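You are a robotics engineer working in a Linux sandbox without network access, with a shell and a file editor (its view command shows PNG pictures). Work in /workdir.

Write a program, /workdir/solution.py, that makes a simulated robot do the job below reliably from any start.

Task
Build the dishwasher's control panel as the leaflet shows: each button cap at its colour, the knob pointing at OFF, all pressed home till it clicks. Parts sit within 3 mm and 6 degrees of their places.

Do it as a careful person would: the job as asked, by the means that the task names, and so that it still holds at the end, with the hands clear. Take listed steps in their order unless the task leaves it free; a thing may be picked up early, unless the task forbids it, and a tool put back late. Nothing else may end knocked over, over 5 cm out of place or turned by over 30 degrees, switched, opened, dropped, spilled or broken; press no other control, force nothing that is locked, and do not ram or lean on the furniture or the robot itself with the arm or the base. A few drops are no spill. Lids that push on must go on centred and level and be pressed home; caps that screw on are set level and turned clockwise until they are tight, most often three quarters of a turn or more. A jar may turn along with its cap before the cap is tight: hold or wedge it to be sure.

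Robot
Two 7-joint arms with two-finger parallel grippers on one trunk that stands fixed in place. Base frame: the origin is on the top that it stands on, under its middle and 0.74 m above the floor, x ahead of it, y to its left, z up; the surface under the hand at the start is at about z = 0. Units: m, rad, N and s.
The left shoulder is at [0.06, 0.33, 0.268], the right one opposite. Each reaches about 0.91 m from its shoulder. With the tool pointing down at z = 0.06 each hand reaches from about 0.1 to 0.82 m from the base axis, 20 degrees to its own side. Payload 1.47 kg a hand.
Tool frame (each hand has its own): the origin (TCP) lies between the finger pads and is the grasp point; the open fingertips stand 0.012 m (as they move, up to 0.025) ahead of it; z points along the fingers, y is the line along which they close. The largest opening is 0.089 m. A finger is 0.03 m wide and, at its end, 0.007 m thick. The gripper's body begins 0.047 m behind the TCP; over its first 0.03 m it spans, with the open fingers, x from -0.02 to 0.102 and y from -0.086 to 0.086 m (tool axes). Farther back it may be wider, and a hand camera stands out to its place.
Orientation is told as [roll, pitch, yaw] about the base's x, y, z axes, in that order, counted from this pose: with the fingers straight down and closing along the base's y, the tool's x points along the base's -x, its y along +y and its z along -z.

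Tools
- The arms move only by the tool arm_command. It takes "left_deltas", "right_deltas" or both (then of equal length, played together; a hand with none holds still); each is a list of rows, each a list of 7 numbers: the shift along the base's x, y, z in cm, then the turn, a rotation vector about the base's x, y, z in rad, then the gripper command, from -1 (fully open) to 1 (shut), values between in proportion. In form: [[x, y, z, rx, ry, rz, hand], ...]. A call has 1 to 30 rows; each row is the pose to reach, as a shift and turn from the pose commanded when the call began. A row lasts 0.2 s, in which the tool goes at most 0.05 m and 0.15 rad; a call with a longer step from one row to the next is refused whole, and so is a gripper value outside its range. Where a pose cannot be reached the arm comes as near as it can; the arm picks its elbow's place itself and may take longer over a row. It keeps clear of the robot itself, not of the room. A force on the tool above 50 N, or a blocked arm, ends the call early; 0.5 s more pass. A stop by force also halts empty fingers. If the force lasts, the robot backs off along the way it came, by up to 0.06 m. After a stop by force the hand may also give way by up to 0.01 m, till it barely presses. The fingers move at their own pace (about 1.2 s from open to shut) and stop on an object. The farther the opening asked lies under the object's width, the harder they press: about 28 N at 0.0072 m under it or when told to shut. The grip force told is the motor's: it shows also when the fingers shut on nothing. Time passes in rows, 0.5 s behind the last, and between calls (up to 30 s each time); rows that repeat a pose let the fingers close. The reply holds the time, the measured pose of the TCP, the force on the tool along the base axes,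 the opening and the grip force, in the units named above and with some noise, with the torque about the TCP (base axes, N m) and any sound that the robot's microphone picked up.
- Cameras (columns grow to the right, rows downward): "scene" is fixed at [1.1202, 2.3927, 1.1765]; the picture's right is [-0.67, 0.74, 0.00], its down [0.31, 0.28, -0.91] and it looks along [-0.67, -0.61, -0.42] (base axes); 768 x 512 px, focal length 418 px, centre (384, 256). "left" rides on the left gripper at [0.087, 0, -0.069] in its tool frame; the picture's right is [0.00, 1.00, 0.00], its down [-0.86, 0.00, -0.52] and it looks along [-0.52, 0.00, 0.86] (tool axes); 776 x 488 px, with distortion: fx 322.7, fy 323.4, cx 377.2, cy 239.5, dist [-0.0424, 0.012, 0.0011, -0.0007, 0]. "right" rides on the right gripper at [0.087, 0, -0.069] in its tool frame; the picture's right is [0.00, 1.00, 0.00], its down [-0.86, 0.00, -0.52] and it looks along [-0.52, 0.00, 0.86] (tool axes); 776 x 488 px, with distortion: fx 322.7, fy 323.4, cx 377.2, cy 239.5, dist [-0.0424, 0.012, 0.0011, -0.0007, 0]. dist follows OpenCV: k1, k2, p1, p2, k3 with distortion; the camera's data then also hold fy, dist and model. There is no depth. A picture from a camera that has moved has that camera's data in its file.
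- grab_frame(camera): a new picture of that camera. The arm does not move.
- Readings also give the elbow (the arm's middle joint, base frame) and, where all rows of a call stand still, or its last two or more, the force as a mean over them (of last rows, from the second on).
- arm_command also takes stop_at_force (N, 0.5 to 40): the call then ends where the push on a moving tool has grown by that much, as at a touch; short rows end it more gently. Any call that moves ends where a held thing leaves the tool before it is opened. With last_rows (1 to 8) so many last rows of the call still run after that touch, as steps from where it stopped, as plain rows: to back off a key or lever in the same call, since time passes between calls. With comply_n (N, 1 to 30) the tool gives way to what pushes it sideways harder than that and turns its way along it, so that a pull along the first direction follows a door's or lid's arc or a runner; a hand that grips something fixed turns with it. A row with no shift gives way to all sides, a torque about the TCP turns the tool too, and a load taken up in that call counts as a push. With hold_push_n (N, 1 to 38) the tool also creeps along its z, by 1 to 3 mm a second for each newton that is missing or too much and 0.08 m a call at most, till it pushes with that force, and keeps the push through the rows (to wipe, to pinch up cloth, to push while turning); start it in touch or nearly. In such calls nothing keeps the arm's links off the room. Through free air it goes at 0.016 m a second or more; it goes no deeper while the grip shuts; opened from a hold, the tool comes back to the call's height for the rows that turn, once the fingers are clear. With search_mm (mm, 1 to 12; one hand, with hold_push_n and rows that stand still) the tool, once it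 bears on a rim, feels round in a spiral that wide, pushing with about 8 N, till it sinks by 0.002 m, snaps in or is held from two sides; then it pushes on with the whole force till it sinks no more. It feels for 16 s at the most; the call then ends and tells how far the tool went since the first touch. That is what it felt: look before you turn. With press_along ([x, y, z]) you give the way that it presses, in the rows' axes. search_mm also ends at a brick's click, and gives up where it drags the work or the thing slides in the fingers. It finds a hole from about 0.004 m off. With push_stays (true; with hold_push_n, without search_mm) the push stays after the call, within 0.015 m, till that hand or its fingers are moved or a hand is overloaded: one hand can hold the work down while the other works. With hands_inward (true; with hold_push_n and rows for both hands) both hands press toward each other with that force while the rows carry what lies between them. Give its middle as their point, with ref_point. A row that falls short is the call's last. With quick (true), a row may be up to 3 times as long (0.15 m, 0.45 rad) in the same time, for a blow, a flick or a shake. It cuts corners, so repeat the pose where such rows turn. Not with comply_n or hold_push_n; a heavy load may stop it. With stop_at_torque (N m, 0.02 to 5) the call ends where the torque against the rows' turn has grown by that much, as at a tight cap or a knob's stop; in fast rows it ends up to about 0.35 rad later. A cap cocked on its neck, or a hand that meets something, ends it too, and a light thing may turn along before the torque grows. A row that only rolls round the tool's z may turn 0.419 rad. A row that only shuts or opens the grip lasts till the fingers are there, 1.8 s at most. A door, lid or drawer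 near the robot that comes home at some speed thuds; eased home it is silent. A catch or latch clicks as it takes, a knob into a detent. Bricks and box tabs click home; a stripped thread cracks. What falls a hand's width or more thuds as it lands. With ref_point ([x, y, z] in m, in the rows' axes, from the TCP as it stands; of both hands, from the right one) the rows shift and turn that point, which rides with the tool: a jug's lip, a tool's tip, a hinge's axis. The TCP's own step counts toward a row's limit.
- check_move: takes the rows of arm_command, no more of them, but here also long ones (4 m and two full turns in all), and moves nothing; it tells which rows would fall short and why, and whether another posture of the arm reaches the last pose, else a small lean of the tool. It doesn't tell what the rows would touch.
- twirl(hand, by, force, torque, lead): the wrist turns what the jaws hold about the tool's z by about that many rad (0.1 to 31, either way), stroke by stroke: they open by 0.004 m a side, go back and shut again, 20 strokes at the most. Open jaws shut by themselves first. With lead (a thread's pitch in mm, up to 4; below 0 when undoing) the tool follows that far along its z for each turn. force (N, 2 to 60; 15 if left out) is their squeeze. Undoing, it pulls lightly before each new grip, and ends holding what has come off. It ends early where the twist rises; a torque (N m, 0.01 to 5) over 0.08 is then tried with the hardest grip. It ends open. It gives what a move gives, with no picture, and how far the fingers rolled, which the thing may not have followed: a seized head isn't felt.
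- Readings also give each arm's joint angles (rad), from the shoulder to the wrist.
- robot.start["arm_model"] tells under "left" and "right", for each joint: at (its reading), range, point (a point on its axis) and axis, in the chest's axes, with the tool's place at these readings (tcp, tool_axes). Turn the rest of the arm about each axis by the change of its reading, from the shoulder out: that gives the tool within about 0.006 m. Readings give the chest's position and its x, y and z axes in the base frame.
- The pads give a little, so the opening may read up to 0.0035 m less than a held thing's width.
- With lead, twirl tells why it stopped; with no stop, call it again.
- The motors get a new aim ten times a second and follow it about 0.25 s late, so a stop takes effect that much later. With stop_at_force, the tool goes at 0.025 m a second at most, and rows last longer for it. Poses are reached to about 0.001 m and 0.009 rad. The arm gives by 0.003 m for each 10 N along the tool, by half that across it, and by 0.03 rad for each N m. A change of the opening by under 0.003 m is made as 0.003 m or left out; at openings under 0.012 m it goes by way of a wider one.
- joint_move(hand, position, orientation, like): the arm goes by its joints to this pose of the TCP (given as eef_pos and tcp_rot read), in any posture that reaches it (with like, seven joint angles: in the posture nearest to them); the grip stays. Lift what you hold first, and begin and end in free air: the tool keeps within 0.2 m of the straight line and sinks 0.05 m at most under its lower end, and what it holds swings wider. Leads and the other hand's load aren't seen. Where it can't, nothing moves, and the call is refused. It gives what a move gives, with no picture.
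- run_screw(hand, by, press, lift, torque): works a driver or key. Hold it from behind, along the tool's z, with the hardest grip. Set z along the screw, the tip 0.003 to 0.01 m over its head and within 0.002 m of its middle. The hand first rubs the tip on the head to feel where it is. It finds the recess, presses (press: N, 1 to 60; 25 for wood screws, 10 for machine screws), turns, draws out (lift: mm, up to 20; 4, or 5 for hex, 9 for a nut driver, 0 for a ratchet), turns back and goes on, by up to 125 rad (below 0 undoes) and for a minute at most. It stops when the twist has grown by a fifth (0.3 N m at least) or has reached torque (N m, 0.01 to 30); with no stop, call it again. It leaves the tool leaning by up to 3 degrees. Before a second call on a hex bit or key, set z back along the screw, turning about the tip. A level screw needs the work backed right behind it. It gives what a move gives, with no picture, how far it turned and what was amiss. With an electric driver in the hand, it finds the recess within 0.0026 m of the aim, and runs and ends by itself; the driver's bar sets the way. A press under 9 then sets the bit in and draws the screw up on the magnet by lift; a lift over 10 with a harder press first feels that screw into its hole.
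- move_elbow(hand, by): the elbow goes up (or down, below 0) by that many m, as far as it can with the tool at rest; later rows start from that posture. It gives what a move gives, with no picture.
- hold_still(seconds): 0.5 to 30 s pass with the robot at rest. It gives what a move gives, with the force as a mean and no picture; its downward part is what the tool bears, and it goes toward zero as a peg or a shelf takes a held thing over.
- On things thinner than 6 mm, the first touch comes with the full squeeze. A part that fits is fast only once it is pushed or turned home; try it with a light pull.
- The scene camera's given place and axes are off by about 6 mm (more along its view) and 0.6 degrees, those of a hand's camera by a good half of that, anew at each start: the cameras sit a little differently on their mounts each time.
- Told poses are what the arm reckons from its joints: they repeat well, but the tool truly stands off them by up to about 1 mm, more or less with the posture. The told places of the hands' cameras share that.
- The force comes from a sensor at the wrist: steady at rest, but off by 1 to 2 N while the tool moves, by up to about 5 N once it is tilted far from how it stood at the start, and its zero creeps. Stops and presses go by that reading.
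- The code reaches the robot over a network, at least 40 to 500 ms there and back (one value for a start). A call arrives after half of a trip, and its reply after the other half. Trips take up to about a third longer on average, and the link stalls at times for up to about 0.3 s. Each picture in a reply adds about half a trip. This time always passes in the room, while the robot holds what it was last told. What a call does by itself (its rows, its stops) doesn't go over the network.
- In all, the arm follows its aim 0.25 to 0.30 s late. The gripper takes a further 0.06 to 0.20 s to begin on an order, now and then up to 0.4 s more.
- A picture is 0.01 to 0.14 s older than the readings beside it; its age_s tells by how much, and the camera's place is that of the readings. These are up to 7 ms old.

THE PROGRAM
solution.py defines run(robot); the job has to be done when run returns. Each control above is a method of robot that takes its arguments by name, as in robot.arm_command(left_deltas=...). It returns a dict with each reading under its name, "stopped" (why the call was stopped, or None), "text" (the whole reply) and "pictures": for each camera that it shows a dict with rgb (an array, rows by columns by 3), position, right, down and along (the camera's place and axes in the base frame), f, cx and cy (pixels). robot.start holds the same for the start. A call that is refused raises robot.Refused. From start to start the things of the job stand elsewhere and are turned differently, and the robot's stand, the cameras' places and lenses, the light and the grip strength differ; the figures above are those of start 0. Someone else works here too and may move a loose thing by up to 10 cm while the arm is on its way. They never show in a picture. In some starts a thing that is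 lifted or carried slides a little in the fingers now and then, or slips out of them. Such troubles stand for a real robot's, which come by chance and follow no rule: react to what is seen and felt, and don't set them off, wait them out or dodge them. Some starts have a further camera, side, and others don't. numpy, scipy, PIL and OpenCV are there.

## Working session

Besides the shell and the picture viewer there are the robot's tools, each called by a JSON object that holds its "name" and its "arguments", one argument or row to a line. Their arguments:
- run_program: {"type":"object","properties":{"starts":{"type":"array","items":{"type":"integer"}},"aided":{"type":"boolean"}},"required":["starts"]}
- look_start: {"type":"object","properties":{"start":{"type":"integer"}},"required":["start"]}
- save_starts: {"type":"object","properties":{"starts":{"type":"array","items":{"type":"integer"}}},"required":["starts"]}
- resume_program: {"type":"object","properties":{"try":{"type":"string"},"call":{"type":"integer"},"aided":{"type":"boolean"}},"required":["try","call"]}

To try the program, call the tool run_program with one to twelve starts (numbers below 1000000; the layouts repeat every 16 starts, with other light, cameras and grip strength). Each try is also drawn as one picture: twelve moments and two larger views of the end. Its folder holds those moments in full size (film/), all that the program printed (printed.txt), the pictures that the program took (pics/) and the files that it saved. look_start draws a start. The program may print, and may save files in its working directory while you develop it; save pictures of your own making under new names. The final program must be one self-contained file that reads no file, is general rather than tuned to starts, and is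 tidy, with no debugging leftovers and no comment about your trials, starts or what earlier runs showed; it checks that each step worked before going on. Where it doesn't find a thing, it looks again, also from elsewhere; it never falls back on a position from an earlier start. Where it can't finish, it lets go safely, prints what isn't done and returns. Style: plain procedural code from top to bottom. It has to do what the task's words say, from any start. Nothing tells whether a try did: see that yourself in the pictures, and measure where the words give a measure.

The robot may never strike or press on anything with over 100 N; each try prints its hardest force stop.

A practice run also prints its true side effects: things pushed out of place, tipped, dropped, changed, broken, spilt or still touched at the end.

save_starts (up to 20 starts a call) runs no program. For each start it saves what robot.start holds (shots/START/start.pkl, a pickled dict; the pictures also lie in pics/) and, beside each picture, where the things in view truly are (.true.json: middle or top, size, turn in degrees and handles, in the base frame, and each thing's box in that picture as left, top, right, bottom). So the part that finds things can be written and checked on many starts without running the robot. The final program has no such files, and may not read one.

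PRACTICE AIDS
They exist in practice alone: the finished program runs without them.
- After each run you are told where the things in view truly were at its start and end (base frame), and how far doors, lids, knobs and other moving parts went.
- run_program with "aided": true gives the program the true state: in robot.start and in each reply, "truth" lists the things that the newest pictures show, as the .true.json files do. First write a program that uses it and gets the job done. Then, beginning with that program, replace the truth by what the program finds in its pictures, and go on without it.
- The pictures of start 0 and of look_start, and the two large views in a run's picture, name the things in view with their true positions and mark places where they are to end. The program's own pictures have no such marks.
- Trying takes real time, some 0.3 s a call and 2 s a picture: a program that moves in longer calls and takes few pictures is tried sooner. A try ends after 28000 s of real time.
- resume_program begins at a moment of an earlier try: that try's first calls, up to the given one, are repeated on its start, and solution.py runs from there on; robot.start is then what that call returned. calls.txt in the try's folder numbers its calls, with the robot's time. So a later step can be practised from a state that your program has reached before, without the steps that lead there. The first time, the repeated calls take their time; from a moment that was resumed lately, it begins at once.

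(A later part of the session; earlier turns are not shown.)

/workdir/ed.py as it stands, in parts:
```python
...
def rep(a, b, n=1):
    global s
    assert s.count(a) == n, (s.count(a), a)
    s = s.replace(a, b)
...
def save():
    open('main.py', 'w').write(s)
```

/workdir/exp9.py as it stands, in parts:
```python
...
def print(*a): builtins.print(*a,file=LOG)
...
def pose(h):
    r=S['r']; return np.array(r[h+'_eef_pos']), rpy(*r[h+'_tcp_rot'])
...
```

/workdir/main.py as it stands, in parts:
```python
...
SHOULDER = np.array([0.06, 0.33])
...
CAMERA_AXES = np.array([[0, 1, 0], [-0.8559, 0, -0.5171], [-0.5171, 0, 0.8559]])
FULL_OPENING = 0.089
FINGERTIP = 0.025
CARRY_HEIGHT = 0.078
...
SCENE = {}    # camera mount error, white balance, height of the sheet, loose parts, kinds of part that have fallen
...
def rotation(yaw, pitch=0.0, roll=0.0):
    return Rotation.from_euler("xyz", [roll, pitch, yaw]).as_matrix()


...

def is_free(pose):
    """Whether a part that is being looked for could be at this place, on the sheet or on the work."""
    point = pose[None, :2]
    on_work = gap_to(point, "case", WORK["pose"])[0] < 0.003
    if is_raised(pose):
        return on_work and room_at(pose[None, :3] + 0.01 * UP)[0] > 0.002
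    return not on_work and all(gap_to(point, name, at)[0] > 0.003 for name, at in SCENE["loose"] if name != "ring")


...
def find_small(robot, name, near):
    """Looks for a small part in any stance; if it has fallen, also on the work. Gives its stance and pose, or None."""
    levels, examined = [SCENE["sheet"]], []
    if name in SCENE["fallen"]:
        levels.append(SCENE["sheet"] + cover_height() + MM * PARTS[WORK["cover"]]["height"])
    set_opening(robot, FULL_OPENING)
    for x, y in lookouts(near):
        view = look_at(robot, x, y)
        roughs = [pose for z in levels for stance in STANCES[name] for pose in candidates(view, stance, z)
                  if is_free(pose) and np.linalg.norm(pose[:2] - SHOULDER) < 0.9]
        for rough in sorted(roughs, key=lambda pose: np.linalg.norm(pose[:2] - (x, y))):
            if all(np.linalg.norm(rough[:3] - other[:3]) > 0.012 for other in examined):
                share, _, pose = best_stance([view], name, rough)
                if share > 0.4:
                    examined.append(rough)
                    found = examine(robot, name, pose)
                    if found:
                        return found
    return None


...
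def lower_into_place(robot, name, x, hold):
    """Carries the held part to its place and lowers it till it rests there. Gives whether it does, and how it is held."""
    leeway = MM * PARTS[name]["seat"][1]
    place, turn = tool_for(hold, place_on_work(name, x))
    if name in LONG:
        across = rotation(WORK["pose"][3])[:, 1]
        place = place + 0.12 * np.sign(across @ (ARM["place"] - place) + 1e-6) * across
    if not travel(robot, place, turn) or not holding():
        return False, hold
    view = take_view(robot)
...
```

View /workdir/z.png

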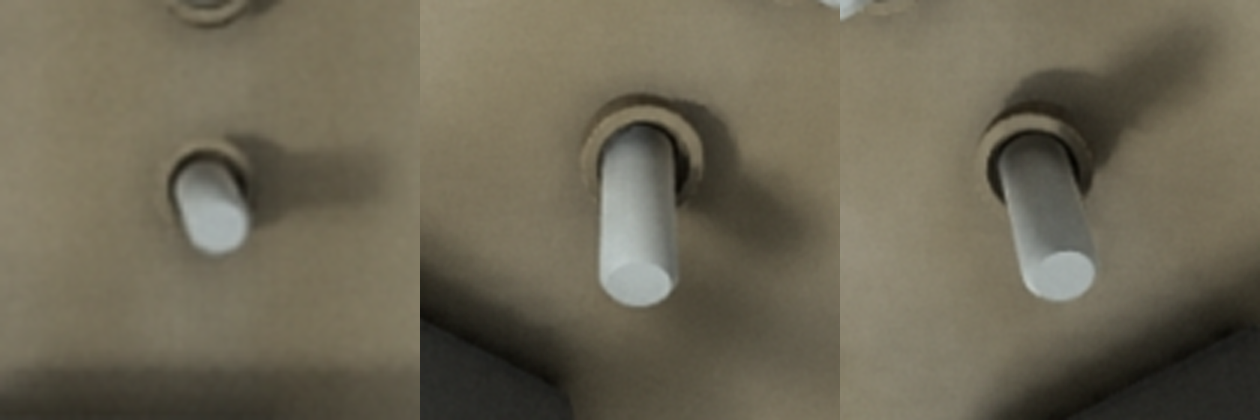

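View /workdir/runs/020_start0/film.png

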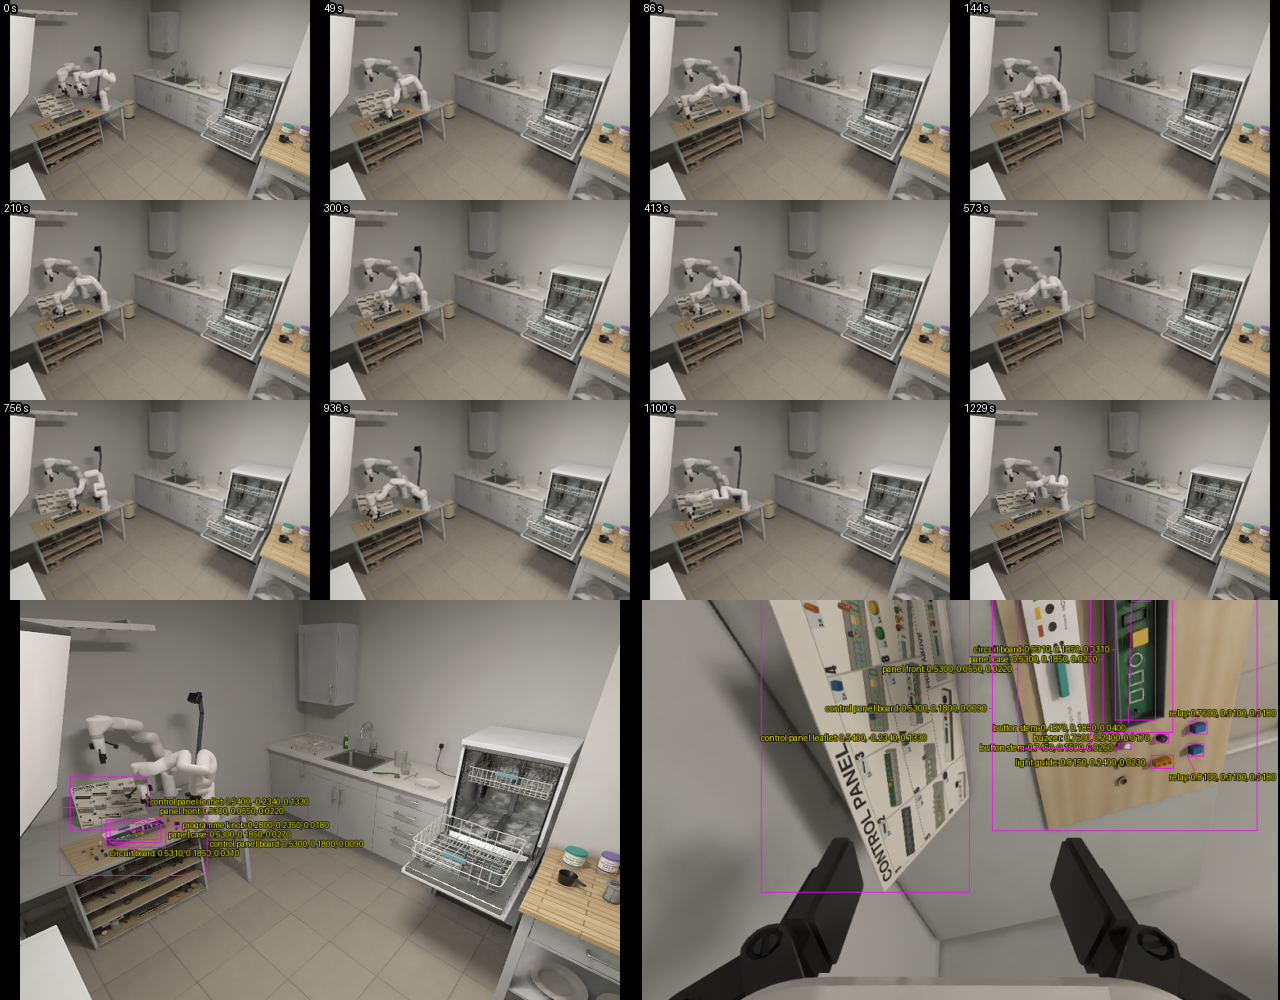

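```bash
cd /workdir && grep -h -A12 "> close_in \[, stem lying" runs/020_start4/log.txt | grep -E "< close_in|arm .* 5 |o[0-9.]+ +stop|< grip" | cut -c1-150 | head -50; echo; grep -h -A14 "> close_in \[, stem lying" runs/020_start7/log.txt | grep -E "< close_in|arm .* 5 |< grip" | cut -c1-150 | head -50; python3 - <<'E'
import json,glob
f=sorted(glob.glob('shots/*/pics/*scene*.true.json'))[0]
d=json.load(open(f))
for t in (d if isinstance(d,list) else d.get('things',d)):
    if 'board' in str(t) or 'leaflet' in str(t): print(t)
E
```

```text
    < close_in  = [P(713.0 180.2 9.2 y-108.6 p0.0), [-0.325, 0.035, 0.010]] 
      #81 t124 arm 7 5 (722.2 177.7 67.9) F [0.5, 0.3, -0.2] o37.7  stopped in row 3 (left hand): the force on the tool changed 
    < grip  = None 
    < close_in  = [P(712.8 179.9 9.2 y72.7 p0.0), [-0.302, 0.037, 0.010]] 
    < close_in  = [P(712.7 180.3 9.2 y72.7 p0.0), [1.268, 0.362, 0.010]] 
      #114 t170 arm 8 5 (713.5 182.6 73.3) F [1.0, 0.1, -0.5] o16.8  stopped in row 2 (left hand): the force on the tool changed 
    < grip  = None 
    < close_in  = [P(712.9 180.5 9.2 y71.4 p0.0), [1.246, 0.347, 0.010]] 
      #128 t193 arm 8 5 (714.1 181.8 72.2) F [0.5, -0.1, -0.8] o16.4  stopped in row 3 (left hand): the force on the tool changed 
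    < grip  = None 
    < close_in  = [P(712.7 180.3 9.2 y71.6 p0.0), [1.250, 0.303, 0]] 
    < close_in  = [P(713.0 180.1 9.2 y71.4 p0.0), [1.246, 0.286, 0]] 
      #160 t242 arm 8 5 (711.0 173.7 73.3) F [-0.3, 0.2, -0.1] o17.2  stopped in row 3 (left hand): the force on the tool changed 
    < grip  = None 
    < close_in  = [P(712.7 180.1 9.2 y-109.1 p0.0), [-0.333, 0.037, 0]] 
      #177 t265 arm 8 5 (711.7 180.0 69.8) F [0.1, 0.3, 0.1] o37.9  stopped in row 3 (left hand): the force on the tool changed 
    < close_in  = [P(713.2 180.2 9.2 y-108.0 p0.0), [-0.315, 0.037, 0]] 
      #191 t285 arm 8 5 (712.6 180.5 69.7) F [0.3, 0.2, 0.2] o37.7  stopped in row 3 (left hand): the force on the tool changed 
    < grip  = None 
    < close_in  = [P(712.7 180.1 9.2 y71.9 p0.0), [1.254, 0.480, -0.010]] 
      #205 t306 arm 8 5 (706.7 162.2 74.3) F [-0.5, 0.2, 0.2] o17.6  stopped in row 3 (left hand): the force on the tool changed 
    < grip  = None 
    < close_in  = [P(712.7 180.0 9.2 y71.5 p0.0), [1.249, 0.448, -0.010]] 
      #220 t330 arm 7 5 (707.1 162.5 74.2) F [-0.5, -0.1, 0.3] o17.2  stopped in row 3 (left hand): the force on the tool changed 
    < grip  = None 
    < close_in  = [P(712.9 180.4 9.2 y-108.1 p0.0), [-0.317, 0.036, 0.010]] 
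      #247 t368 arm 8 5 (722.0 177.5 35.3) F [0.7, 0.0, 0.0] o38.4  
    < close_in  = [P(776.4 192.8 9.2 y-95.4 p0.0), [-0.094, 0.232, 0]] 
      #335 t499 arm 8 5 (770.6 192.6 39.7) F [0.4, -0.4, -0.5] o37.9  
    < close_in  = [P(604.5 322.3 9.2 y-1.6 p0.0), [-0.028, 0.000, 0]] 
      #356 t532 arm 7 5 (604.4 322.2 36.4) F [0.4, -0.3, -0.5] o28.0  

    < close_in  = [P(715.0 122.5 8.7 y-32.8 p0.0), [-0.573, 0.102, 0]] 
      #74 t129 arm 8 5 (713.0 124.0 37.1) F [0.3, -0.1, 0.3] o28.1  
    < close_in  = [P(803.2 218.5 8.7 y156.2 p0.0), [1.155, 0.950, -0.010]] 
      #158 t270 arm 8 5 (792.4 200.8 50.9) F [0.1, -0.6, 0.1] o48.9  
    < grip  = None 
    < close_in  = [P(802.7 217.9 8.7 y-22.8 p0.0), [1.173, 0.950, -0.010]] 
      #176 t303 arm 8 5 (789.0 201.9 38.3) F [-0.3, -0.2, 0.1] o42.9  
    < close_in  = [P(803.1 220.6 8.7 y-21.2 p0.0), [1.201, 0.950, -0.010]] 
      #196 t338 arm 10 5 (790.0 203.8 76.4) F [-0.6, -0.3, -0.1] o38.1  
    < grip  = None 
    < close_in  = [P(803.5 220.1 8.7 y-21.0 p0.0), [-0.367, 0.298, -0.010]] 
      #214 t367 arm 8 5 (787.8 225.8 48.9) F [-0.1, -0.2, 0.0] o16.5  stopped in row 8 (left hand): the force on the tool changed 
    < grip  = None 
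    < close_in  = [P(803.9 220.0 8.7 y-21.6 p0.0), [-0.376, 0.298, 0]] 
      #229 t392 arm 8 5 (797.9 222.6 58.8) F [-0.4, -0.7, 0.7] o17.3  stopped in row 6 (left hand): the force on the tool changed 
    < grip  = None 
    < close_in  = [P(802.5 220.4 8.7 y-21.5 p0.0), [-0.376, 0.300, 0]] 
      #244 t417 arm 8 5 (796.4 223.8 57.9) F [-0.4, -0.4, 0.2] o16.7  stopped in row 7 (left hand): the force on the tool changed 
    < grip  = None 
    < close_in  = [P(803.4 220.5 8.7 y-22.4 p0.0), [-0.391, 0.298, 0.010]] 
      #260 t441 arm 8 5 (806.1 219.6 61.3) F [-0.5, -0.5, 0.7] o16.7  stopped in row 5 (left hand): the force on the tool changed 
    < grip  = None 
    < close_in  = [P(803.6 221.0 8.7 y-21.5 p0.0), [-0.374, 0.297, 0.010]] 
      #275 t465 arm 8 5 (806.9 220.4 60.9) F [-0.3, -0.5, 0.6] o17.5  stopped in row 6 (left hand): the force on the tool changed 
    < grip  = None 
    < close_in  = [P(803.2 220.2 8.7 y-21.5 p0.0), [1.196, 0.950, 0]] 
      #293 t496 arm 7 5 (793.6 211.0 46.6) F [-0.1, -0.8, 0.2] o37.5  stopped in row 7 (left hand): the force on the tool changed 
    < grip  = None 
    < close_in  = [P(802.7 220.7 8.7 y-19.0 p0.0), [1.239, 0.950, 0]] 
      #311 t527 arm 10 5 (793.7 212.4 67.6) F [0.0, -0.7, 0.3] o37.5  
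    < grip  = None 
    < close_in  = [P(803.0 220.2 8.7 y-18.1 p0.0), [-0.316, 0.292, -0.010]] 
      #344 t580 arm 7 5 (786.3 225.5 39.2) F [-0.1, -0.4, 0.4] o16.7  
{'name': 'circuit board', 'centre': [0.53, 0.305, 0.019], 'size': [0.316, 0.06, 0.02], 'yaw': 180.0, 'tilt': 0, 'foot_top_z': [0.009, 0.029], 'box': [125, 295, 192, 324]}
{'name': 'control panel leaflet', 'centre': [0.557, -0.155, 0.133], 'size': [0.42, 0.193, 0.265], 'yaw': -179.0, 'tilt': 0, 'foot_top_z': [0.0, 0.265], 'box': [63, 228, 167, 302]}
```

```bash
cd /workdir && sed -n 370,420p runs/020_start6/log.txt | cut -c1-170
```

```text
    < find_small  = [stem lying, P(914.7 106.7 8.1 y47.6 p0.0)] 
    > close_in [, stem lying, P(914.7 106.7 8.1 y47.6 p0.0), 0, True]
      #196 t311 arm 2  (817.7 107.9 111.9) F [-0.7, 0.3, 0.0] o88.4  
      #197 t313 arm 5  (906.4 117.8 112.7) F [-0.1, 0.8, -0.6] o48.4  
      #198 t314 arm 2  (904.9 114.7 93.1) F [-0.3, 0.3, -0.1] o48.4  
        #199 PIC v33 False
      < measure [v33, stem lying, P(914.7 106.7 8.1 y47.6 p0.0)] = [P(913.6 105.8 8.1 y46.3 p0.0), 0.771] 
    < close_in  = [P(913.6 105.8 8.1 y-133.7 p0.0), [-0.763, 0.950, 0]] 
    > grip [, stem lying, P(913.6 105.8 8.1 y-133.7 p0.0), [-0.763, 0.950, 0]]
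      #200 t316 arm 1  (904.2 116.0 87.9) F [-0.2, 0.2, -0.2] o48.4  
      #201 t317 arm 1  (903.4 114.7 83.6) F [-0.6, 0.3, -0.2] o48.4  
      #202 t318 arm 1  (902.7 115.7 81.1) F [-0.3, 0.4, 0.1] o48.4  
      #203 t319 arm 1  (902.5 114.7 79.1) F [-0.2, 0.5, -0.2] o48.4  
      #204 t320 arm 1  (902.0 114.5 76.7) F [-0.3, 0.2, -0.2] o48.4  
      #205 t321 arm 7 5 (900.1 115.9 61.7) F [-0.3, 0.2, -0.1] o48.4  
    < grip  = None 
    #206 t323 arm 3  (899.3 115.3 112.3) F [-0.5, 0.2, -0.2] o48.4  
    > find_small [, stem, P(914.7 106.7 8.1 y47.6 p0.0)]
      #207 t325 arm 1  (900.2 115.2 112.8) F [-0.4, 0.2, -0.2] o88.4  
      #208 t327 arm 7  (761.6 105.9 192.5) F [-0.3, 0.0, 0.2] o88.4  
        #209 PIC v34 False
      > best_stance [[v34], stem, P(913.4 106.7 8.1 y45.0 p0.0)]
      < best_stance  = [0.720, stem lying, P(915.9 108.4 8.1 y46.9 p0.0)] 
      > examine [, stem, P(915.9 108.4 8.1 y46.9 p0.0)]
        #210 t332 arm 5  (817.4 107.9 87.2) F [-0.7, 0.2, 0.1] o88.4  
          #211 PIC v35 False
        #212 t336 arm 10  (817.9 108.0 86.0) F [-0.6, 0.2, -0.1] o88.4  
          #213 PIC v36 False
        > best_stance [[v35, v36], stem, P(915.9 108.4 8.1 y46.9 p0.0)]
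        < best_stance  = [0.710, stem lying, P(914.5 107.3 8.1 y46.2 p0.0)] 
      < examine  = [stem lying, P(914.5 107.3 8.1 y46.2 p0.0)] 
    < find_small  = [stem lying, P(914.5 107.3 8.1 y46.2 p0.0)] 
    > close_in [, stem lying, P(914.5 107.3 8.1 y46.2 p0.0), 1, True]
      #214 t339 arm 2  (816.7 107.5 110.4) F [-0.6, 0.1, 0.0] o88.4  
      #215 t341 arm 5  (904.9 114.8 112.2) F [-0.4, -0.4, -0.3] o42.8  
      #216 t342 arm 2  (904.2 114.2 101.8) F [-0.3, 0.0, -0.2] o42.8  
        #217 PIC v37 False
      < measure [v37, stem lying, P(914.5 107.3 8.1 y46.2 p0.0)] = [P(913.7 106.2 8.1 y46.7 p0.0), 0.792] 
    < close_in  = [P(913.7 106.2 8.1 y-133.3 p0.0), [-0.755, 0.950, 0]] 
    > grip [, stem lying, P(913.7 106.2 8.1 y-133.3 p0.0), [-0.755, 0.950, 0]]
      #218 t344 arm 1  (903.3 115.2 92.1) F [-0.3, 0.1, -0.5] o42.8  
      #219 t345 arm 1  (902.7 114.6 81.9) F [-0.4, 0.3, -0.1] o42.8  
      #220 t346 arm 1  (902.3 114.9 78.4) F [-0.2, 0.6, 0.0] o42.8  
      #221 t347 arm 1  (902.2 114.6 77.9) F [-0.2, 0.2, 0.0] o42.8  
      #222 t348 arm 1  (901.9 114.5 75.4) F [-0.4, 0.1, 0.1] o42.8  
      #223 t349 arm 8 5 (900.1 115.7 62.8) F [-0.5, 0.1, -0.1] o42.8  
    < grip  = None 
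    #224 t350 arm 3  (900.3 115.4 112.5) F [-0.4, -0.1, -0.2] o42.8  
    > find_small [, stem, P(914.5 107.3 8.1 y46.2 p0.0)]
      #225 t352 arm 1  (900.3 115.4 112.5) F [-0.7, 0.0, -0.1] o88.8  
      #226 t354 arm 7  (761.8 109.6 190.9) F [-0.5, 0.6, -0.3] o88.8  
```

```bash
cd /workdir && cat ed.py build.sh && python3 - <<'E'
import json,glob
for f in sorted(glob.glob('shots/*/pics/*.true.json'))[:40]:
    d=json.load(open(f))
    for t in (d if isinstance(d,list) else d.get('things',d)):
        if t['name']=='control panel board': print(f,t)
E
python3 - <<'E'
import json,glob
seen=set()
for f in sorted(glob.glob('/workdir/shots/*/pics/*.true.json')):
    d=json.load(open(f))
    for t in (d if isinstance(d,list) else d.get('things',d)):
        if 'leaflet' in t['name']:
            k=(tuple(t['centre']),t['yaw'])
            if k not in seen: seen.add(k); print(f.split('/')[3],t['centre'],t['size'],t['yaw'])
E
```

```text
s = open('main.py').read()
def rep(a, b, n=1):
    global s
    assert s.count(a) == n, (s.count(a), a)
    s = s.replace(a, b)
def between(a, b, new):
    global s
    i = s.index(a); j = s.index(b, i) if b else len(s)
    s = s[:i] + new + s[j:]
def save():
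    open('main.py', 'w').write(s)
#!/bin/bash
# dev build: main.py + hook
cd /workdir
cat main.py > solution.py
echo 'TRACED = "take_view measure spot track_work check_hold calibrate find_long find_askew find_small examine best_stance stands_on_its_top survey locate_work close_in grip pick_up put_aside lower_into_place press_home look_in_place fit_part tip_over".split()' >> solution.py
cat hook.py >> solution.py
python3 -c "import ast;ast.parse(open('solution.py').read())"
shots/11/pics/000_left.true.json {'name': 'control panel board', 'centre': [0.53, 0.18, 0.009], 'size': [0.8, 0.41, 0.017], 'yaw': -180.0, 'tilt': 0, 'foot_top_z': [0.0, 0.017], 'box': [-26, -16, 409, 420]}
shots/11/pics/000_right.true.json {'name': 'control panel board', 'centre': [0.53, 0.18, 0.009], 'size': [0.8, 0.41, 0.017], 'yaw': -180.0, 'tilt': 0, 'foot_top_z': [0.0, 0.017], 'box': [310, -16, 763, 383]}
shots/11/pics/000_scene.true.json {'name': 'control panel board', 'centre': [0.53, 0.18, 0.009], 'size': [0.8, 0.41, 0.017], 'yaw': -180.0, 'tilt': 0, 'foot_top_z': [0.0, 0.017], 'box': [91, 254, 254, 369]}
shots/11/pics/000_side.true.json {'name': 'control panel board', 'centre': [0.53, 0.18, 0.009], 'size': [0.8, 0.41, 0.017], 'yaw': -180.0, 'tilt': 0, 'foot_top_z': [0.0, 0.017], 'box': [210, 193, 305, 326]}
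shots/13/pics/000_left.true.json {'name': 'control panel board', 'centre': [0.53, 0.18, 0.009], 'size': [0.8, 0.41, 0.017], 'yaw': 180.0, 'tilt': 0, 'foot_top_z': [0.0, 0.017], 'box': [-15, -16, 410, 410]}
shots/13/pics/000_right.true.json {'name': 'control panel board', 'centre': [0.53, 0.18, 0.009], 'size': [0.8, 0.41, 0.017], 'yaw': 180.0, 'tilt': 0, 'foot_top_z': [0.0, 0.017], 'box': [375, -16, 778, 396]}
shots/13/pics/000_scene.true.json {'name': 'control panel board', 'centre': [0.53, 0.18, 0.009], 'size': [0.8, 0.41, 0.017], 'yaw': 180.0, 'tilt': 0, 'foot_top_z': [0.0, 0.017], 'box': [298, 151, 473, 391]}
shots/13/pics/000_side.true.json {'name': 'control panel board', 'centre': [0.53, 0.18, 0.009], 'size': [0.8, 0.41, 0.017], 'yaw': 180.0, 'tilt': 0, 'foot_top_z': [0.0, 0.017], 'box': [188, 191, 336, 352]}
shots/3/pics/000_left.true.json {'name': 'control panel board', 'centre': [0.53, 0.18, 0.009], 'size': [0.8, 0.41, 0.017], 'yaw': 180.0, 'tilt': 0, 'foot_top_z': [0.0, 0.017], 'box': [-26, -16, 325, 400]}
shots/3/pics/000_right.true.json {'name': 'control panel board', 'centre': [0.53, 0.18, 0.009], 'size': [0.8, 0.41, 0.017], 'yaw': 180.0, 'tilt': 0, 'foot_top_z': [0.0, 0.017], 'box': [339, -16, 757, 383]}
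shots/3/pics/000_scene.true.json {'name': 'control panel board', 'centre': [0.53, 0.18, 0.009], 'size': [0.8, 0.41, 0.017], 'yaw': 180.0, 'tilt': 0, 'foot_top_z': [0.0, 0.017], 'box': [59, 261, 238, 363]}
shots/3/pics/000_side.true.json {'name': 'control panel board', 'centre': [0.53, 0.18, 0.009], 'size': [0.8, 0.41, 0.017], 'yaw': 180.0, 'tilt': 0, 'foot_top_z': [0.0, 0.017], 'box': [55, 176, 170, 222]}
shots/7/pics/000_left.true.json {'name': 'control panel board', 'centre': [0.53, 0.18, 0.009], 'size': [0.8, 0.41, 0.017], 'yaw': 180.0, 'tilt': 0, 'foot_top_z': [0.0, 0.017], 'box': [-26, -16, 341, 414]}
shots/7/pics/000_right.true.json {'name': 'control panel board', 'centre': [0.53, 0.18, 0.009], 'size': [0.8, 0.41, 0.017], 'yaw': 180.0, 'tilt': 0, 'foot_top_z': [0.0, 0.017], 'box': [349, -16, 778, 401]}
shots/7/pics/000_scene.true.json {'name': 'control panel board', 'centre': [0.53, 0.18, 0.009], 'size': [0.8, 0.41, 0.017], 'yaw': 180.0, 'tilt': 0, 'foot_top_z': [0.0, 0.017], 'box': [296, 162, 472, 381]}
0 [0.557, -0.155, 0.133] [0.42, 0.193, 0.265] -179.0
1 [0.462, -0.147, 0.133] [0.42, 0.193, 0.265] -176.0
10 [0.58, -0.166, 0.133] [0.42, 0.193, 0.265] 171.0
11 [0.638, -0.154, 0.133] [0.42, 0.193, 0.265] 176.0
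13 [0.537, -0.15, 0.133] [0.42, 0.193, 0.265] 180.0
15 [0.594, -0.166, 0.133] [0.42, 0.193, 0.265] -170.0
3 [0.558, -0.168, 0.133] [0.42, 0.193, 0.265] -175.0
4 [0.616, -0.165, 0.133] [0.42, 0.193, 0.265] 173.0
5 [0.572, -0.149, 0.133] [0.42, 0.193, 0.265] 177.0
6 [0.651, -0.155, 0.133] [0.42, 0.193, 0.265] 173.0
7 [0.566, -0.167, 0.133] [0.42, 0.193, 0.265] 175.0
8 [0.587, -0.163, 0.133] [0.42, 0.193, 0.265] -179.0
9 [0.576, -0.159, 0.133] [0.42, 0.193, 0.265] -172.0
```

```bash
cd /workdir && python3 - <<'E'
from ed import *
rep('''FULL_OPENING = 0.089
''','''SHEET_WIDTH = 0.39
FULL_OPENING = 0.089
''')
rep('''def is_free(pose):''','''def is_in_bounds(pose):
    """Whether a place is in reach and over the sheet, along whose two sides the long parts were found."""
    board, front = SCENE["homes"].values()
    across = rotation(board[3])[:, 1] @ (pose[:3] - (board[:3] + front[:3]) / 2)
    return abs(across) < SHEET_WIDTH / 2 and np.linalg.norm(pose[:2] - SHOULDER) < 0.9


def is_free(pose):''')
rep('''                  if is_free(pose) and np.linalg.norm(pose[:2] - SHOULDER) < 0.9]''','''                  if is_in_bounds(pose) and is_free(pose)]''')
rep('''    """Carries the held part to its place and lowers it till it rests there. Gives whether it does, and how it is held."""''','''    """Carries the held part to its place and lowers it. Gives whether it rests there, and how it is held."""''')
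save()
E
awk 'length>120' main.py
```

```text
(no output)
```

```bash
cd /workdir && ./build.sh
```

```text
(no output)
```

{"name": "run_program", "arguments": {
  "starts": [28,30,44,46,55,56,57,58,59,61,63,64]
}}

```text
start 28: the program ran to its end; ended at 675 s after 463 calls; force stops 0; side effects: none; picture: runs/021_start28/film.png
truly, at the start (base frame, m): panel case middle [0.53, 0.185, 0.027], turned 180.0 degrees; circuit board middle [0.53, 0.305, 0.019], turned 180.0 degrees; light guide middle [0.815, 0.24, 0.023], turned 180.0 degrees; button stem middle [0.75, 0.16, 0.026], turned 180.0 degrees; button stem middle [0.795, 0.16, 0.026], turned 180.0 degrees; button stem middle [0.84, 0.16, 0.026], turned 180.0 degrees; dial shaft middle [0.305, 0.16, 0.027], turned 180.0 degrees; relay middle [0.76, 0.31, 0.018], turned 180.0 degrees; relay middle [0.81, 0.31, 0.018], turned 180.0 degrees; panel front middle [0.53, 0.055, 0.022], turned 180.0 degrees; green button cap middle [0.315, 0.31, 0.015], turned 180.0 degrees; programme knob middle [0.28, 0.235, 0.018], turned 180.0 degrees; control panel leaflet middle [0.418, -0.155, 0.133], turned -178.0 degrees; control panel board middle [0.53, 0.18, 0.009], turned 180.0 degrees
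truly, at the end (base frame, m): panel case middle [0.53, 0.186, 0.027], turned -180.0 degrees; circuit board middle [0.529, 0.187, 0.031], turned -180.0 degrees; light guide middle [0.515, 0.187, 0.037], turned -180.0 degrees; panel front middle [0.53, 0.186, 0.053], turned -180.0 degrees; red button cap middle [0.486, 0.186, 0.056], turned 179.0 degrees; yellow button cap middle [0.459, 0.186, 0.056], turned -180.0 degrees; green button cap middle [0.432, 0.186, 0.056], turned -180.0 degrees; programme knob middle [0.398, 0.186, 0.058], turned 179.0 degrees; control panel board middle [0.53, 0.18, 0.009], turned 180.0 degrees; control panel leaflet middle [0.418, -0.155, 0.133], turned -178.0 degrees
The control panel is built.

start 30: the simulator could not run this start; take another

start 44: the simulator could not run this start; take another

start 46: the program ran to its end; ended at 539 s after 424 calls; force stops 0; side effects: none; picture: runs/021_start46/film.png
truly, at the start (base frame, m): panel case middle [0.53, 0.185, 0.027], turned 180.0 degrees; circuit board middle [0.53, 0.305, 0.019], turned 180.0 degrees; light guide middle [0.815, 0.24, 0.023], turned 180.0 degrees; button stem middle [0.75, 0.16, 0.026], turned 180.0 degrees; button stem middle [0.795, 0.16, 0.026], turned 180.0 degrees; button stem middle [0.84, 0.16, 0.026], turned 180.0 degrees; dial shaft middle [0.305, 0.16, 0.027], turned 180.0 degrees; relay middle [0.76, 0.31, 0.018], turned 180.0 degrees; relay middle [0.81, 0.31, 0.018], turned 180.0 degrees; buzzer middle [0.76, 0.24, 0.017], turned 180.0 degrees; panel front middle [0.53, 0.055, 0.022], turned 180.0 degrees; red button cap middle [0.263, 0.31, 0.015], turned 180.0 degrees; green button cap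 middle [0.315, 0.31, 0.015], turned 180.0 degrees; programme knob middle [0.28, 0.235, 0.018], turned 180.0 degrees; control panel leaflet middle [0.437, -0.152, 0.133], turned -177.0 degrees; control panel board middle [0.53, 0.18, 0.009], turned 180.0 degrees
truly, at the end (base frame, m): panel case middle [0.534, 0.185, 0.027], turned -180.0 degrees; circuit board middle [0.534, 0.185, 0.031], turned -180.0 degrees; light guide middle [0.521, 0.185, 0.037], turned 180.0 degrees; panel front middle [0.534, 0.185, 0.053], turned 180.0 degrees; red button cap middle [0.49, 0.186, 0.056], turned -180.0 degrees; yellow button cap middle [0.463, 0.186, 0.056], turned 164.0 degrees; green button cap middle [0.436, 0.186, 0.056], turned 180.0 degrees; programme knob middle [0.402, 0.186, 0.058], turned -180.0 degrees; control panel board middle [0.53, 0.18, 0.009], turned -180.0 degrees; control panel leaflet middle [0.437, -0.152, 0.133], turned -177.0 degrees
The control panel is built.

start 55: the program ran to its end; ended at 575 s after 421 calls; force stops 0; side effects: none; picture: runs/021_start55/film.png
truly, at the start (base frame, m): panel case middle [0.53, 0.185, 0.027], turned -180.0 degrees; circuit board middle [0.53, 0.305, 0.019], turned -180.0 degrees; light guide middle [0.815, 0.24, 0.023], turned -180.0 degrees; button stem middle [0.75, 0.16, 0.026], turned -180.0 degrees; button stem middle [0.795, 0.16, 0.026], turned -180.0 degrees; button stem middle [0.84, 0.16, 0.026], turned -180.0 degrees; dial shaft middle [0.305, 0.16, 0.027], turned -180.0 degrees; relay middle [0.76, 0.31, 0.018], turned -180.0 degrees; relay middle [0.81, 0.31, 0.018], turned -180.0 degrees; buzzer middle [0.76, 0.24, 0.017], turned -180.0 degrees;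 panel front middle [0.53, 0.055, 0.022], turned -180.0 degrees; red button cap middle [0.263, 0.31, 0.015], turned -180.0 degrees; yellow button cap middle [0.211, 0.31, 0.015], turned -180.0 degrees; green button cap middle [0.315, 0.31, 0.015], turned -180.0 degrees; programme knob middle [0.28, 0.235, 0.018], turned -180.0 degrees; control panel leaflet middle [0.566, -0.167, 0.133], turned 175.0 degrees
truly, at the end (base frame, m): panel case middle [0.532, 0.185, 0.027], turned -180.0 degrees; circuit board middle [0.532, 0.185, 0.031], turned -180.0 degrees; light guide middle [0.517, 0.185, 0.037], turned 180.0 degrees; button stem middle [0.488, 0.185, 0.04], turned -179.0 degrees; button stem middle [0.46, 0.185, 0.04], turned -180.0 degrees; button stem middle [0.434, 0.185, 0.04], turned -179.0 degrees; dial shaft middle [0.4, 0.185, 0.041], turned -180.0 degrees; relay middle [0.651, 0.186, 0.032], turned 180.0 degrees; relay middle [0.618, 0.185, 0.032], turned 179.0 degrees; buzzer middle [0.586, 0.185, 0.031], turned -180.0 degrees; panel front middle [0.532, 0.185, 0.053], turned 180.0 degrees; red button cap middle [0.488, 0.185, 0.056], turned -180.0 degrees; yellow button cap middle [0.461, 0.185, 0.056], turned -180.0 degrees; green button cap middle [0.434, 0.185, 0.056], turned -180.0 degrees; programme knob middle [0.4, 0.185, 0.058], turned -180.0 degrees; control panel board middle [0.53, 0.18, 0.009], turned -180.0 degrees
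The control panel is built.

start 56: the program ran to its end; ended at 623 s after 424 calls; force stops 0; side effects: none; picture: runs/021_start56/film.png
truly, at the start (base frame, m): panel case middle [0.53, 0.185, 0.027], turned 180.0 degrees; circuit board middle [0.53, 0.305, 0.019], turned 180.0 degrees; light guide middle [0.815, 0.24, 0.023], turned 180.0 degrees; button stem middle [0.75, 0.16, 0.026], turned 180.0 degrees; button stem middle [0.795, 0.16, 0.026], turned 180.0 degrees; button stem middle [0.84, 0.16, 0.026], turned 180.0 degrees; dial shaft middle [0.305, 0.16, 0.027], turned 180.0 degrees; relay middle [0.76, 0.31, 0.018], turned 180.0 degrees; relay middle [0.81, 0.31, 0.018], turned 180.0 degrees; panel front middle [0.53, 0.055, 0.022], turned 180.0 degrees; red button cap middle [0.263, 0.31, 0.015], turned 180.0 degrees; yellow button cap middle [0.211, 0.31, 0.015], turned 180.0 degrees; green button cap middle [0.315, 0.31, 0.015], turned 180.0 degrees; programme knob middle [0.28, 0.235, 0.018], turned 180.0 degrees; control panel leaflet middle [0.587, -0.163, 0.133], turned -179.0 degrees; control panel board middle [0.53, 0.18, 0.009], turned 180.0 degrees
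truly, at the end (base frame, m): panel case middle [0.534, 0.185, 0.027], turned -180.0 degrees; circuit board middle [0.534, 0.184, 0.031], turned -180.0 degrees; light guide middle [0.519, 0.184, 0.037], turned 179.0 degrees; panel front middle [0.534, 0.185, 0.053], turned 180.0 degrees; red button cap middle [0.49, 0.185, 0.056], turned -180.0 degrees; yellow button cap middle [0.463, 0.185, 0.056], turned -180.0 degrees; green button cap middle [0.436, 0.185, 0.056], turned 180.0 degrees; programme knob middle [0.402, 0.185, 0.058], turned -180.0 degrees; control panel board middle [0.53, 0.18, 0.009], turned -180.0 degrees; control panel leaflet middle [0.587, -0.163, 0.133], turned -179.0 degrees
The control panel is built.

start 57: the simulator could not run this start; take another

start 58: the program ran to its end; ended at 591 s after 426 calls; force stops 0; side effects: none; picture: runs/021_start58/film.png
truly, at the start (base frame, m): panel case middle [0.53, 0.185, 0.027], turned 180.0 degrees; circuit board middle [0.53, 0.305, 0.019], turned 180.0 degrees; light guide middle [0.815, 0.24, 0.023], turned 180.0 degrees; button stem middle [0.75, 0.16, 0.026], turned 180.0 degrees; button stem middle [0.795, 0.16, 0.026], turned 180.0 degrees; button stem middle [0.84, 0.16, 0.026], turned 180.0 degrees; dial shaft middle [0.305, 0.16, 0.027], turned 180.0 degrees; relay middle [0.76, 0.31, 0.018], turned 180.0 degrees; relay middle [0.81, 0.31, 0.018], turned 180.0 degrees; buzzer middle [0.76, 0.24, 0.017], turned 180.0 degrees; panel front middle [0.53, 0.055, 0.022], turned 180.0 degrees; red button cap middle [0.263, 0.31, 0.015], turned 180.0 degrees; green button cap middle [0.315, 0.31, 0.015], turned 180.0 degrees; programme knob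 middle [0.28, 0.235, 0.018], turned 180.0 degrees; control panel leaflet middle [0.58, -0.166, 0.133], turned 171.0 degrees; control panel board middle [0.53, 0.18, 0.009], turned 180.0 degrees
truly, at the end (base frame, m): panel case middle [0.532, 0.185, 0.027], turned 180.0 degrees; light guide middle [0.517, 0.186, 0.037], turned -180.0 degrees; panel front middle [0.532, 0.185, 0.053], turned -180.0 degrees; red button cap middle [0.488, 0.185, 0.056], turned 180.0 degrees; yellow button cap middle [0.461, 0.185, 0.056], turned 180.0 degrees; green button cap middle [0.434, 0.184, 0.056], turned -180.0 degrees; programme knob middle [0.4, 0.184, 0.058], turned 180.0 degrees; control panel board middle [0.53, 0.18, 0.009], turned 180.0 degrees; control panel leaflet middle [0.58, -0.166, 0.133], turned 171.0 degrees
The control panel is built.

start 59: the program ran to its end; ended at 599 s after 426 calls; force stops 0; side effects: none; picture: runs/021_start59/film.png
truly, at the start (base frame, m): panel case middle [0.53, 0.185, 0.027], turned 180.0 degrees; circuit board middle [0.53, 0.305, 0.019], turned 180.0 degrees; light guide middle [0.815, 0.24, 0.023], turned 180.0 degrees; button stem middle [0.75, 0.16, 0.026], turned 180.0 degrees; button stem middle [0.795, 0.16, 0.026], turned 180.0 degrees; button stem middle [0.84, 0.16, 0.026], turned 180.0 degrees; dial shaft middle [0.305, 0.16, 0.027], turned 180.0 degrees; relay middle [0.76, 0.31, 0.018], turned 180.0 degrees; relay middle [0.81, 0.31, 0.018], turned 180.0 degrees; buzzer middle [0.76, 0.24, 0.017], turned 180.0 degrees; panel front middle [0.53, 0.055, 0.022], turned 180.0 degrees; red button cap middle [0.263, 0.31, 0.015], turned 180.0 degrees; green button cap middle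 [0.315, 0.31, 0.015], turned 180.0 degrees; programme knob middle [0.28, 0.235, 0.018], turned 180.0 degrees; control panel leaflet middle [0.638, -0.154, 0.133], turned 176.0 degrees; control panel board middle [0.53, 0.18, 0.009], turned 180.0 degrees
truly, at the end (base frame, m): panel case middle [0.533, 0.186, 0.027], turned -180.0 degrees; circuit board middle [0.532, 0.185, 0.031], turned -180.0 degrees; light guide middle [0.519, 0.185, 0.037], turned -180.0 degrees; button stem middle [0.461, 0.185, 0.04], turned 180.0 degrees; button stem middle [0.434, 0.185, 0.04], turned -180.0 degrees; dial shaft middle [0.4, 0.185, 0.041], turned -180.0 degrees; relay middle [0.651, 0.186, 0.032], turned -180.0 degrees; relay middle [0.618, 0.185, 0.032], turned 180.0 degrees; panel front middle [0.533, 0.186, 0.053], turned -180.0 degrees; red button cap middle [0.489, 0.185, 0.056], turned -180.0 degrees; yellow button cap middle [0.462, 0.185, 0.056], turned 177.0 degrees; green button cap middle [0.435, 0.185, 0.056], turned -179.0 degrees; programme knob middle [0.401, 0.185, 0.058], turned -180.0 degrees; control panel board middle [0.53, 0.18, 0.009], turned -180.0 degrees; control panel leaflet middle [0.638, -0.154, 0.133], turned 176.0 degrees
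The control panel is built.

start 61: the program ran to its end; ended at 593 s after 405 calls; force stops 0; side effects: none; picture: runs/021_start61/film.png
truly, at the start (base frame, m): panel case middle [0.53, 0.185, 0.027], turned 180.0 degrees; circuit board middle [0.53, 0.305, 0.019], turned 180.0 degrees; button stem middle [0.75, 0.16, 0.026], turned 180.0 degrees; button stem middle [0.795, 0.16, 0.026], turned 180.0 degrees; button stem middle [0.84, 0.16, 0.026], turned 180.0 degrees; dial shaft middle [0.305, 0.16, 0.027], turned 180.0 degrees; relay middle [0.76, 0.31, 0.018], turned 180.0 degrees; relay middle [0.81, 0.31, 0.018], turned 180.0 degrees; panel front middle [0.53, 0.055, 0.022], turned 180.0 degrees; green button cap middle [0.315, 0.31, 0.015], turned 180.0 degrees; programme knob middle [0.28, 0.235, 0.018], turned 180.0 degrees; control panel leaflet middle [0.537, -0.15, 0.133], turned 180.0 degrees; control panel board middle [0.53, 0.18, 0.009], turned 180.0 degrees
truly, at the end (base frame, m): panel case middle [0.532, 0.186, 0.027], turned 180.0 degrees; circuit board middle [0.532, 0.186, 0.031], turned 180.0 degrees; light guide middle [0.517, 0.186, 0.037], turned 180.0 degrees; panel front middle [0.532, 0.186, 0.053], turned 180.0 degrees; red button cap middle [0.488, 0.187, 0.056], turned -180.0 degrees; yellow button cap middle [0.461, 0.187, 0.056], turned 180.0 degrees; green button cap middle [0.434, 0.187, 0.056], turned 180.0 degrees; programme knob middle [0.4, 0.187, 0.058], turned 179.0 degrees; control panel board middle [0.53, 0.18, 0.009], turned -180.0 degrees; control panel leaflet middle [0.537, -0.15, 0.133], turned 180.0 degrees
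The control panel is built.

start 63: the simulator could not run this start; take another

start 64: the program ran to its end; ended at 626 s after 421 calls; force stops 0; side effects: none; picture: runs/021_start64/film.png
truly, at the start (base frame, m): panel case middle [0.53, 0.185, 0.027], turned 180.0 degrees; circuit board middle [0.53, 0.305, 0.019], turned 180.0 degrees; light guide middle [0.815, 0.24, 0.023], turned 180.0 degrees; button stem middle [0.75, 0.16, 0.026], turned 180.0 degrees; button stem middle [0.795, 0.16, 0.026], turned 180.0 degrees; button stem middle [0.84, 0.16, 0.026], turned 180.0 degrees; dial shaft middle [0.305, 0.16, 0.027], turned 180.0 degrees; relay middle [0.76, 0.31, 0.018], turned 180.0 degrees; relay middle [0.81, 0.31, 0.018], turned 180.0 degrees; buzzer middle [0.76, 0.24, 0.017], turned 180.0 degrees; panel front middle [0.53, 0.055, 0.022], turned 180.0 degrees; red button cap middle [0.263, 0.31, 0.015], turned 180.0 degrees; yellow button cap middle [0.211, 0.31, 0.015], turned 180.0 degrees; green button cap middle [0.315, 0.31, 0.015], turned 180.0 degrees; programme knob middle [0.28, 0.235, 0.018], turned 180.0 degrees; control panel leaflet middle [0.56, -0.15, 0.133], turned -179.0 degrees
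truly, at the end (base frame, m): panel case middle [0.532, 0.186, 0.027], turned 180.0 degrees; light guide middle [0.519, 0.186, 0.037], turned 180.0 degrees; panel front middle [0.532, 0.186, 0.053], turned 180.0 degrees; red button cap middle [0.488, 0.186, 0.056], turned 180.0 degrees; yellow button cap middle [0.461, 0.186, 0.056], turned 180.0 degrees; green button cap middle [0.434, 0.186, 0.056], turned 179.0 degrees; programme knob middle [0.4, 0.186, 0.058], turned 180.0 degrees; control panel board middle [0.53, 0.18, 0.009], turned -180.0 degrees; control panel leaflet middle [0.56, -0.15, 0.133], turned -179.0 degrees
The control panel is built.
```

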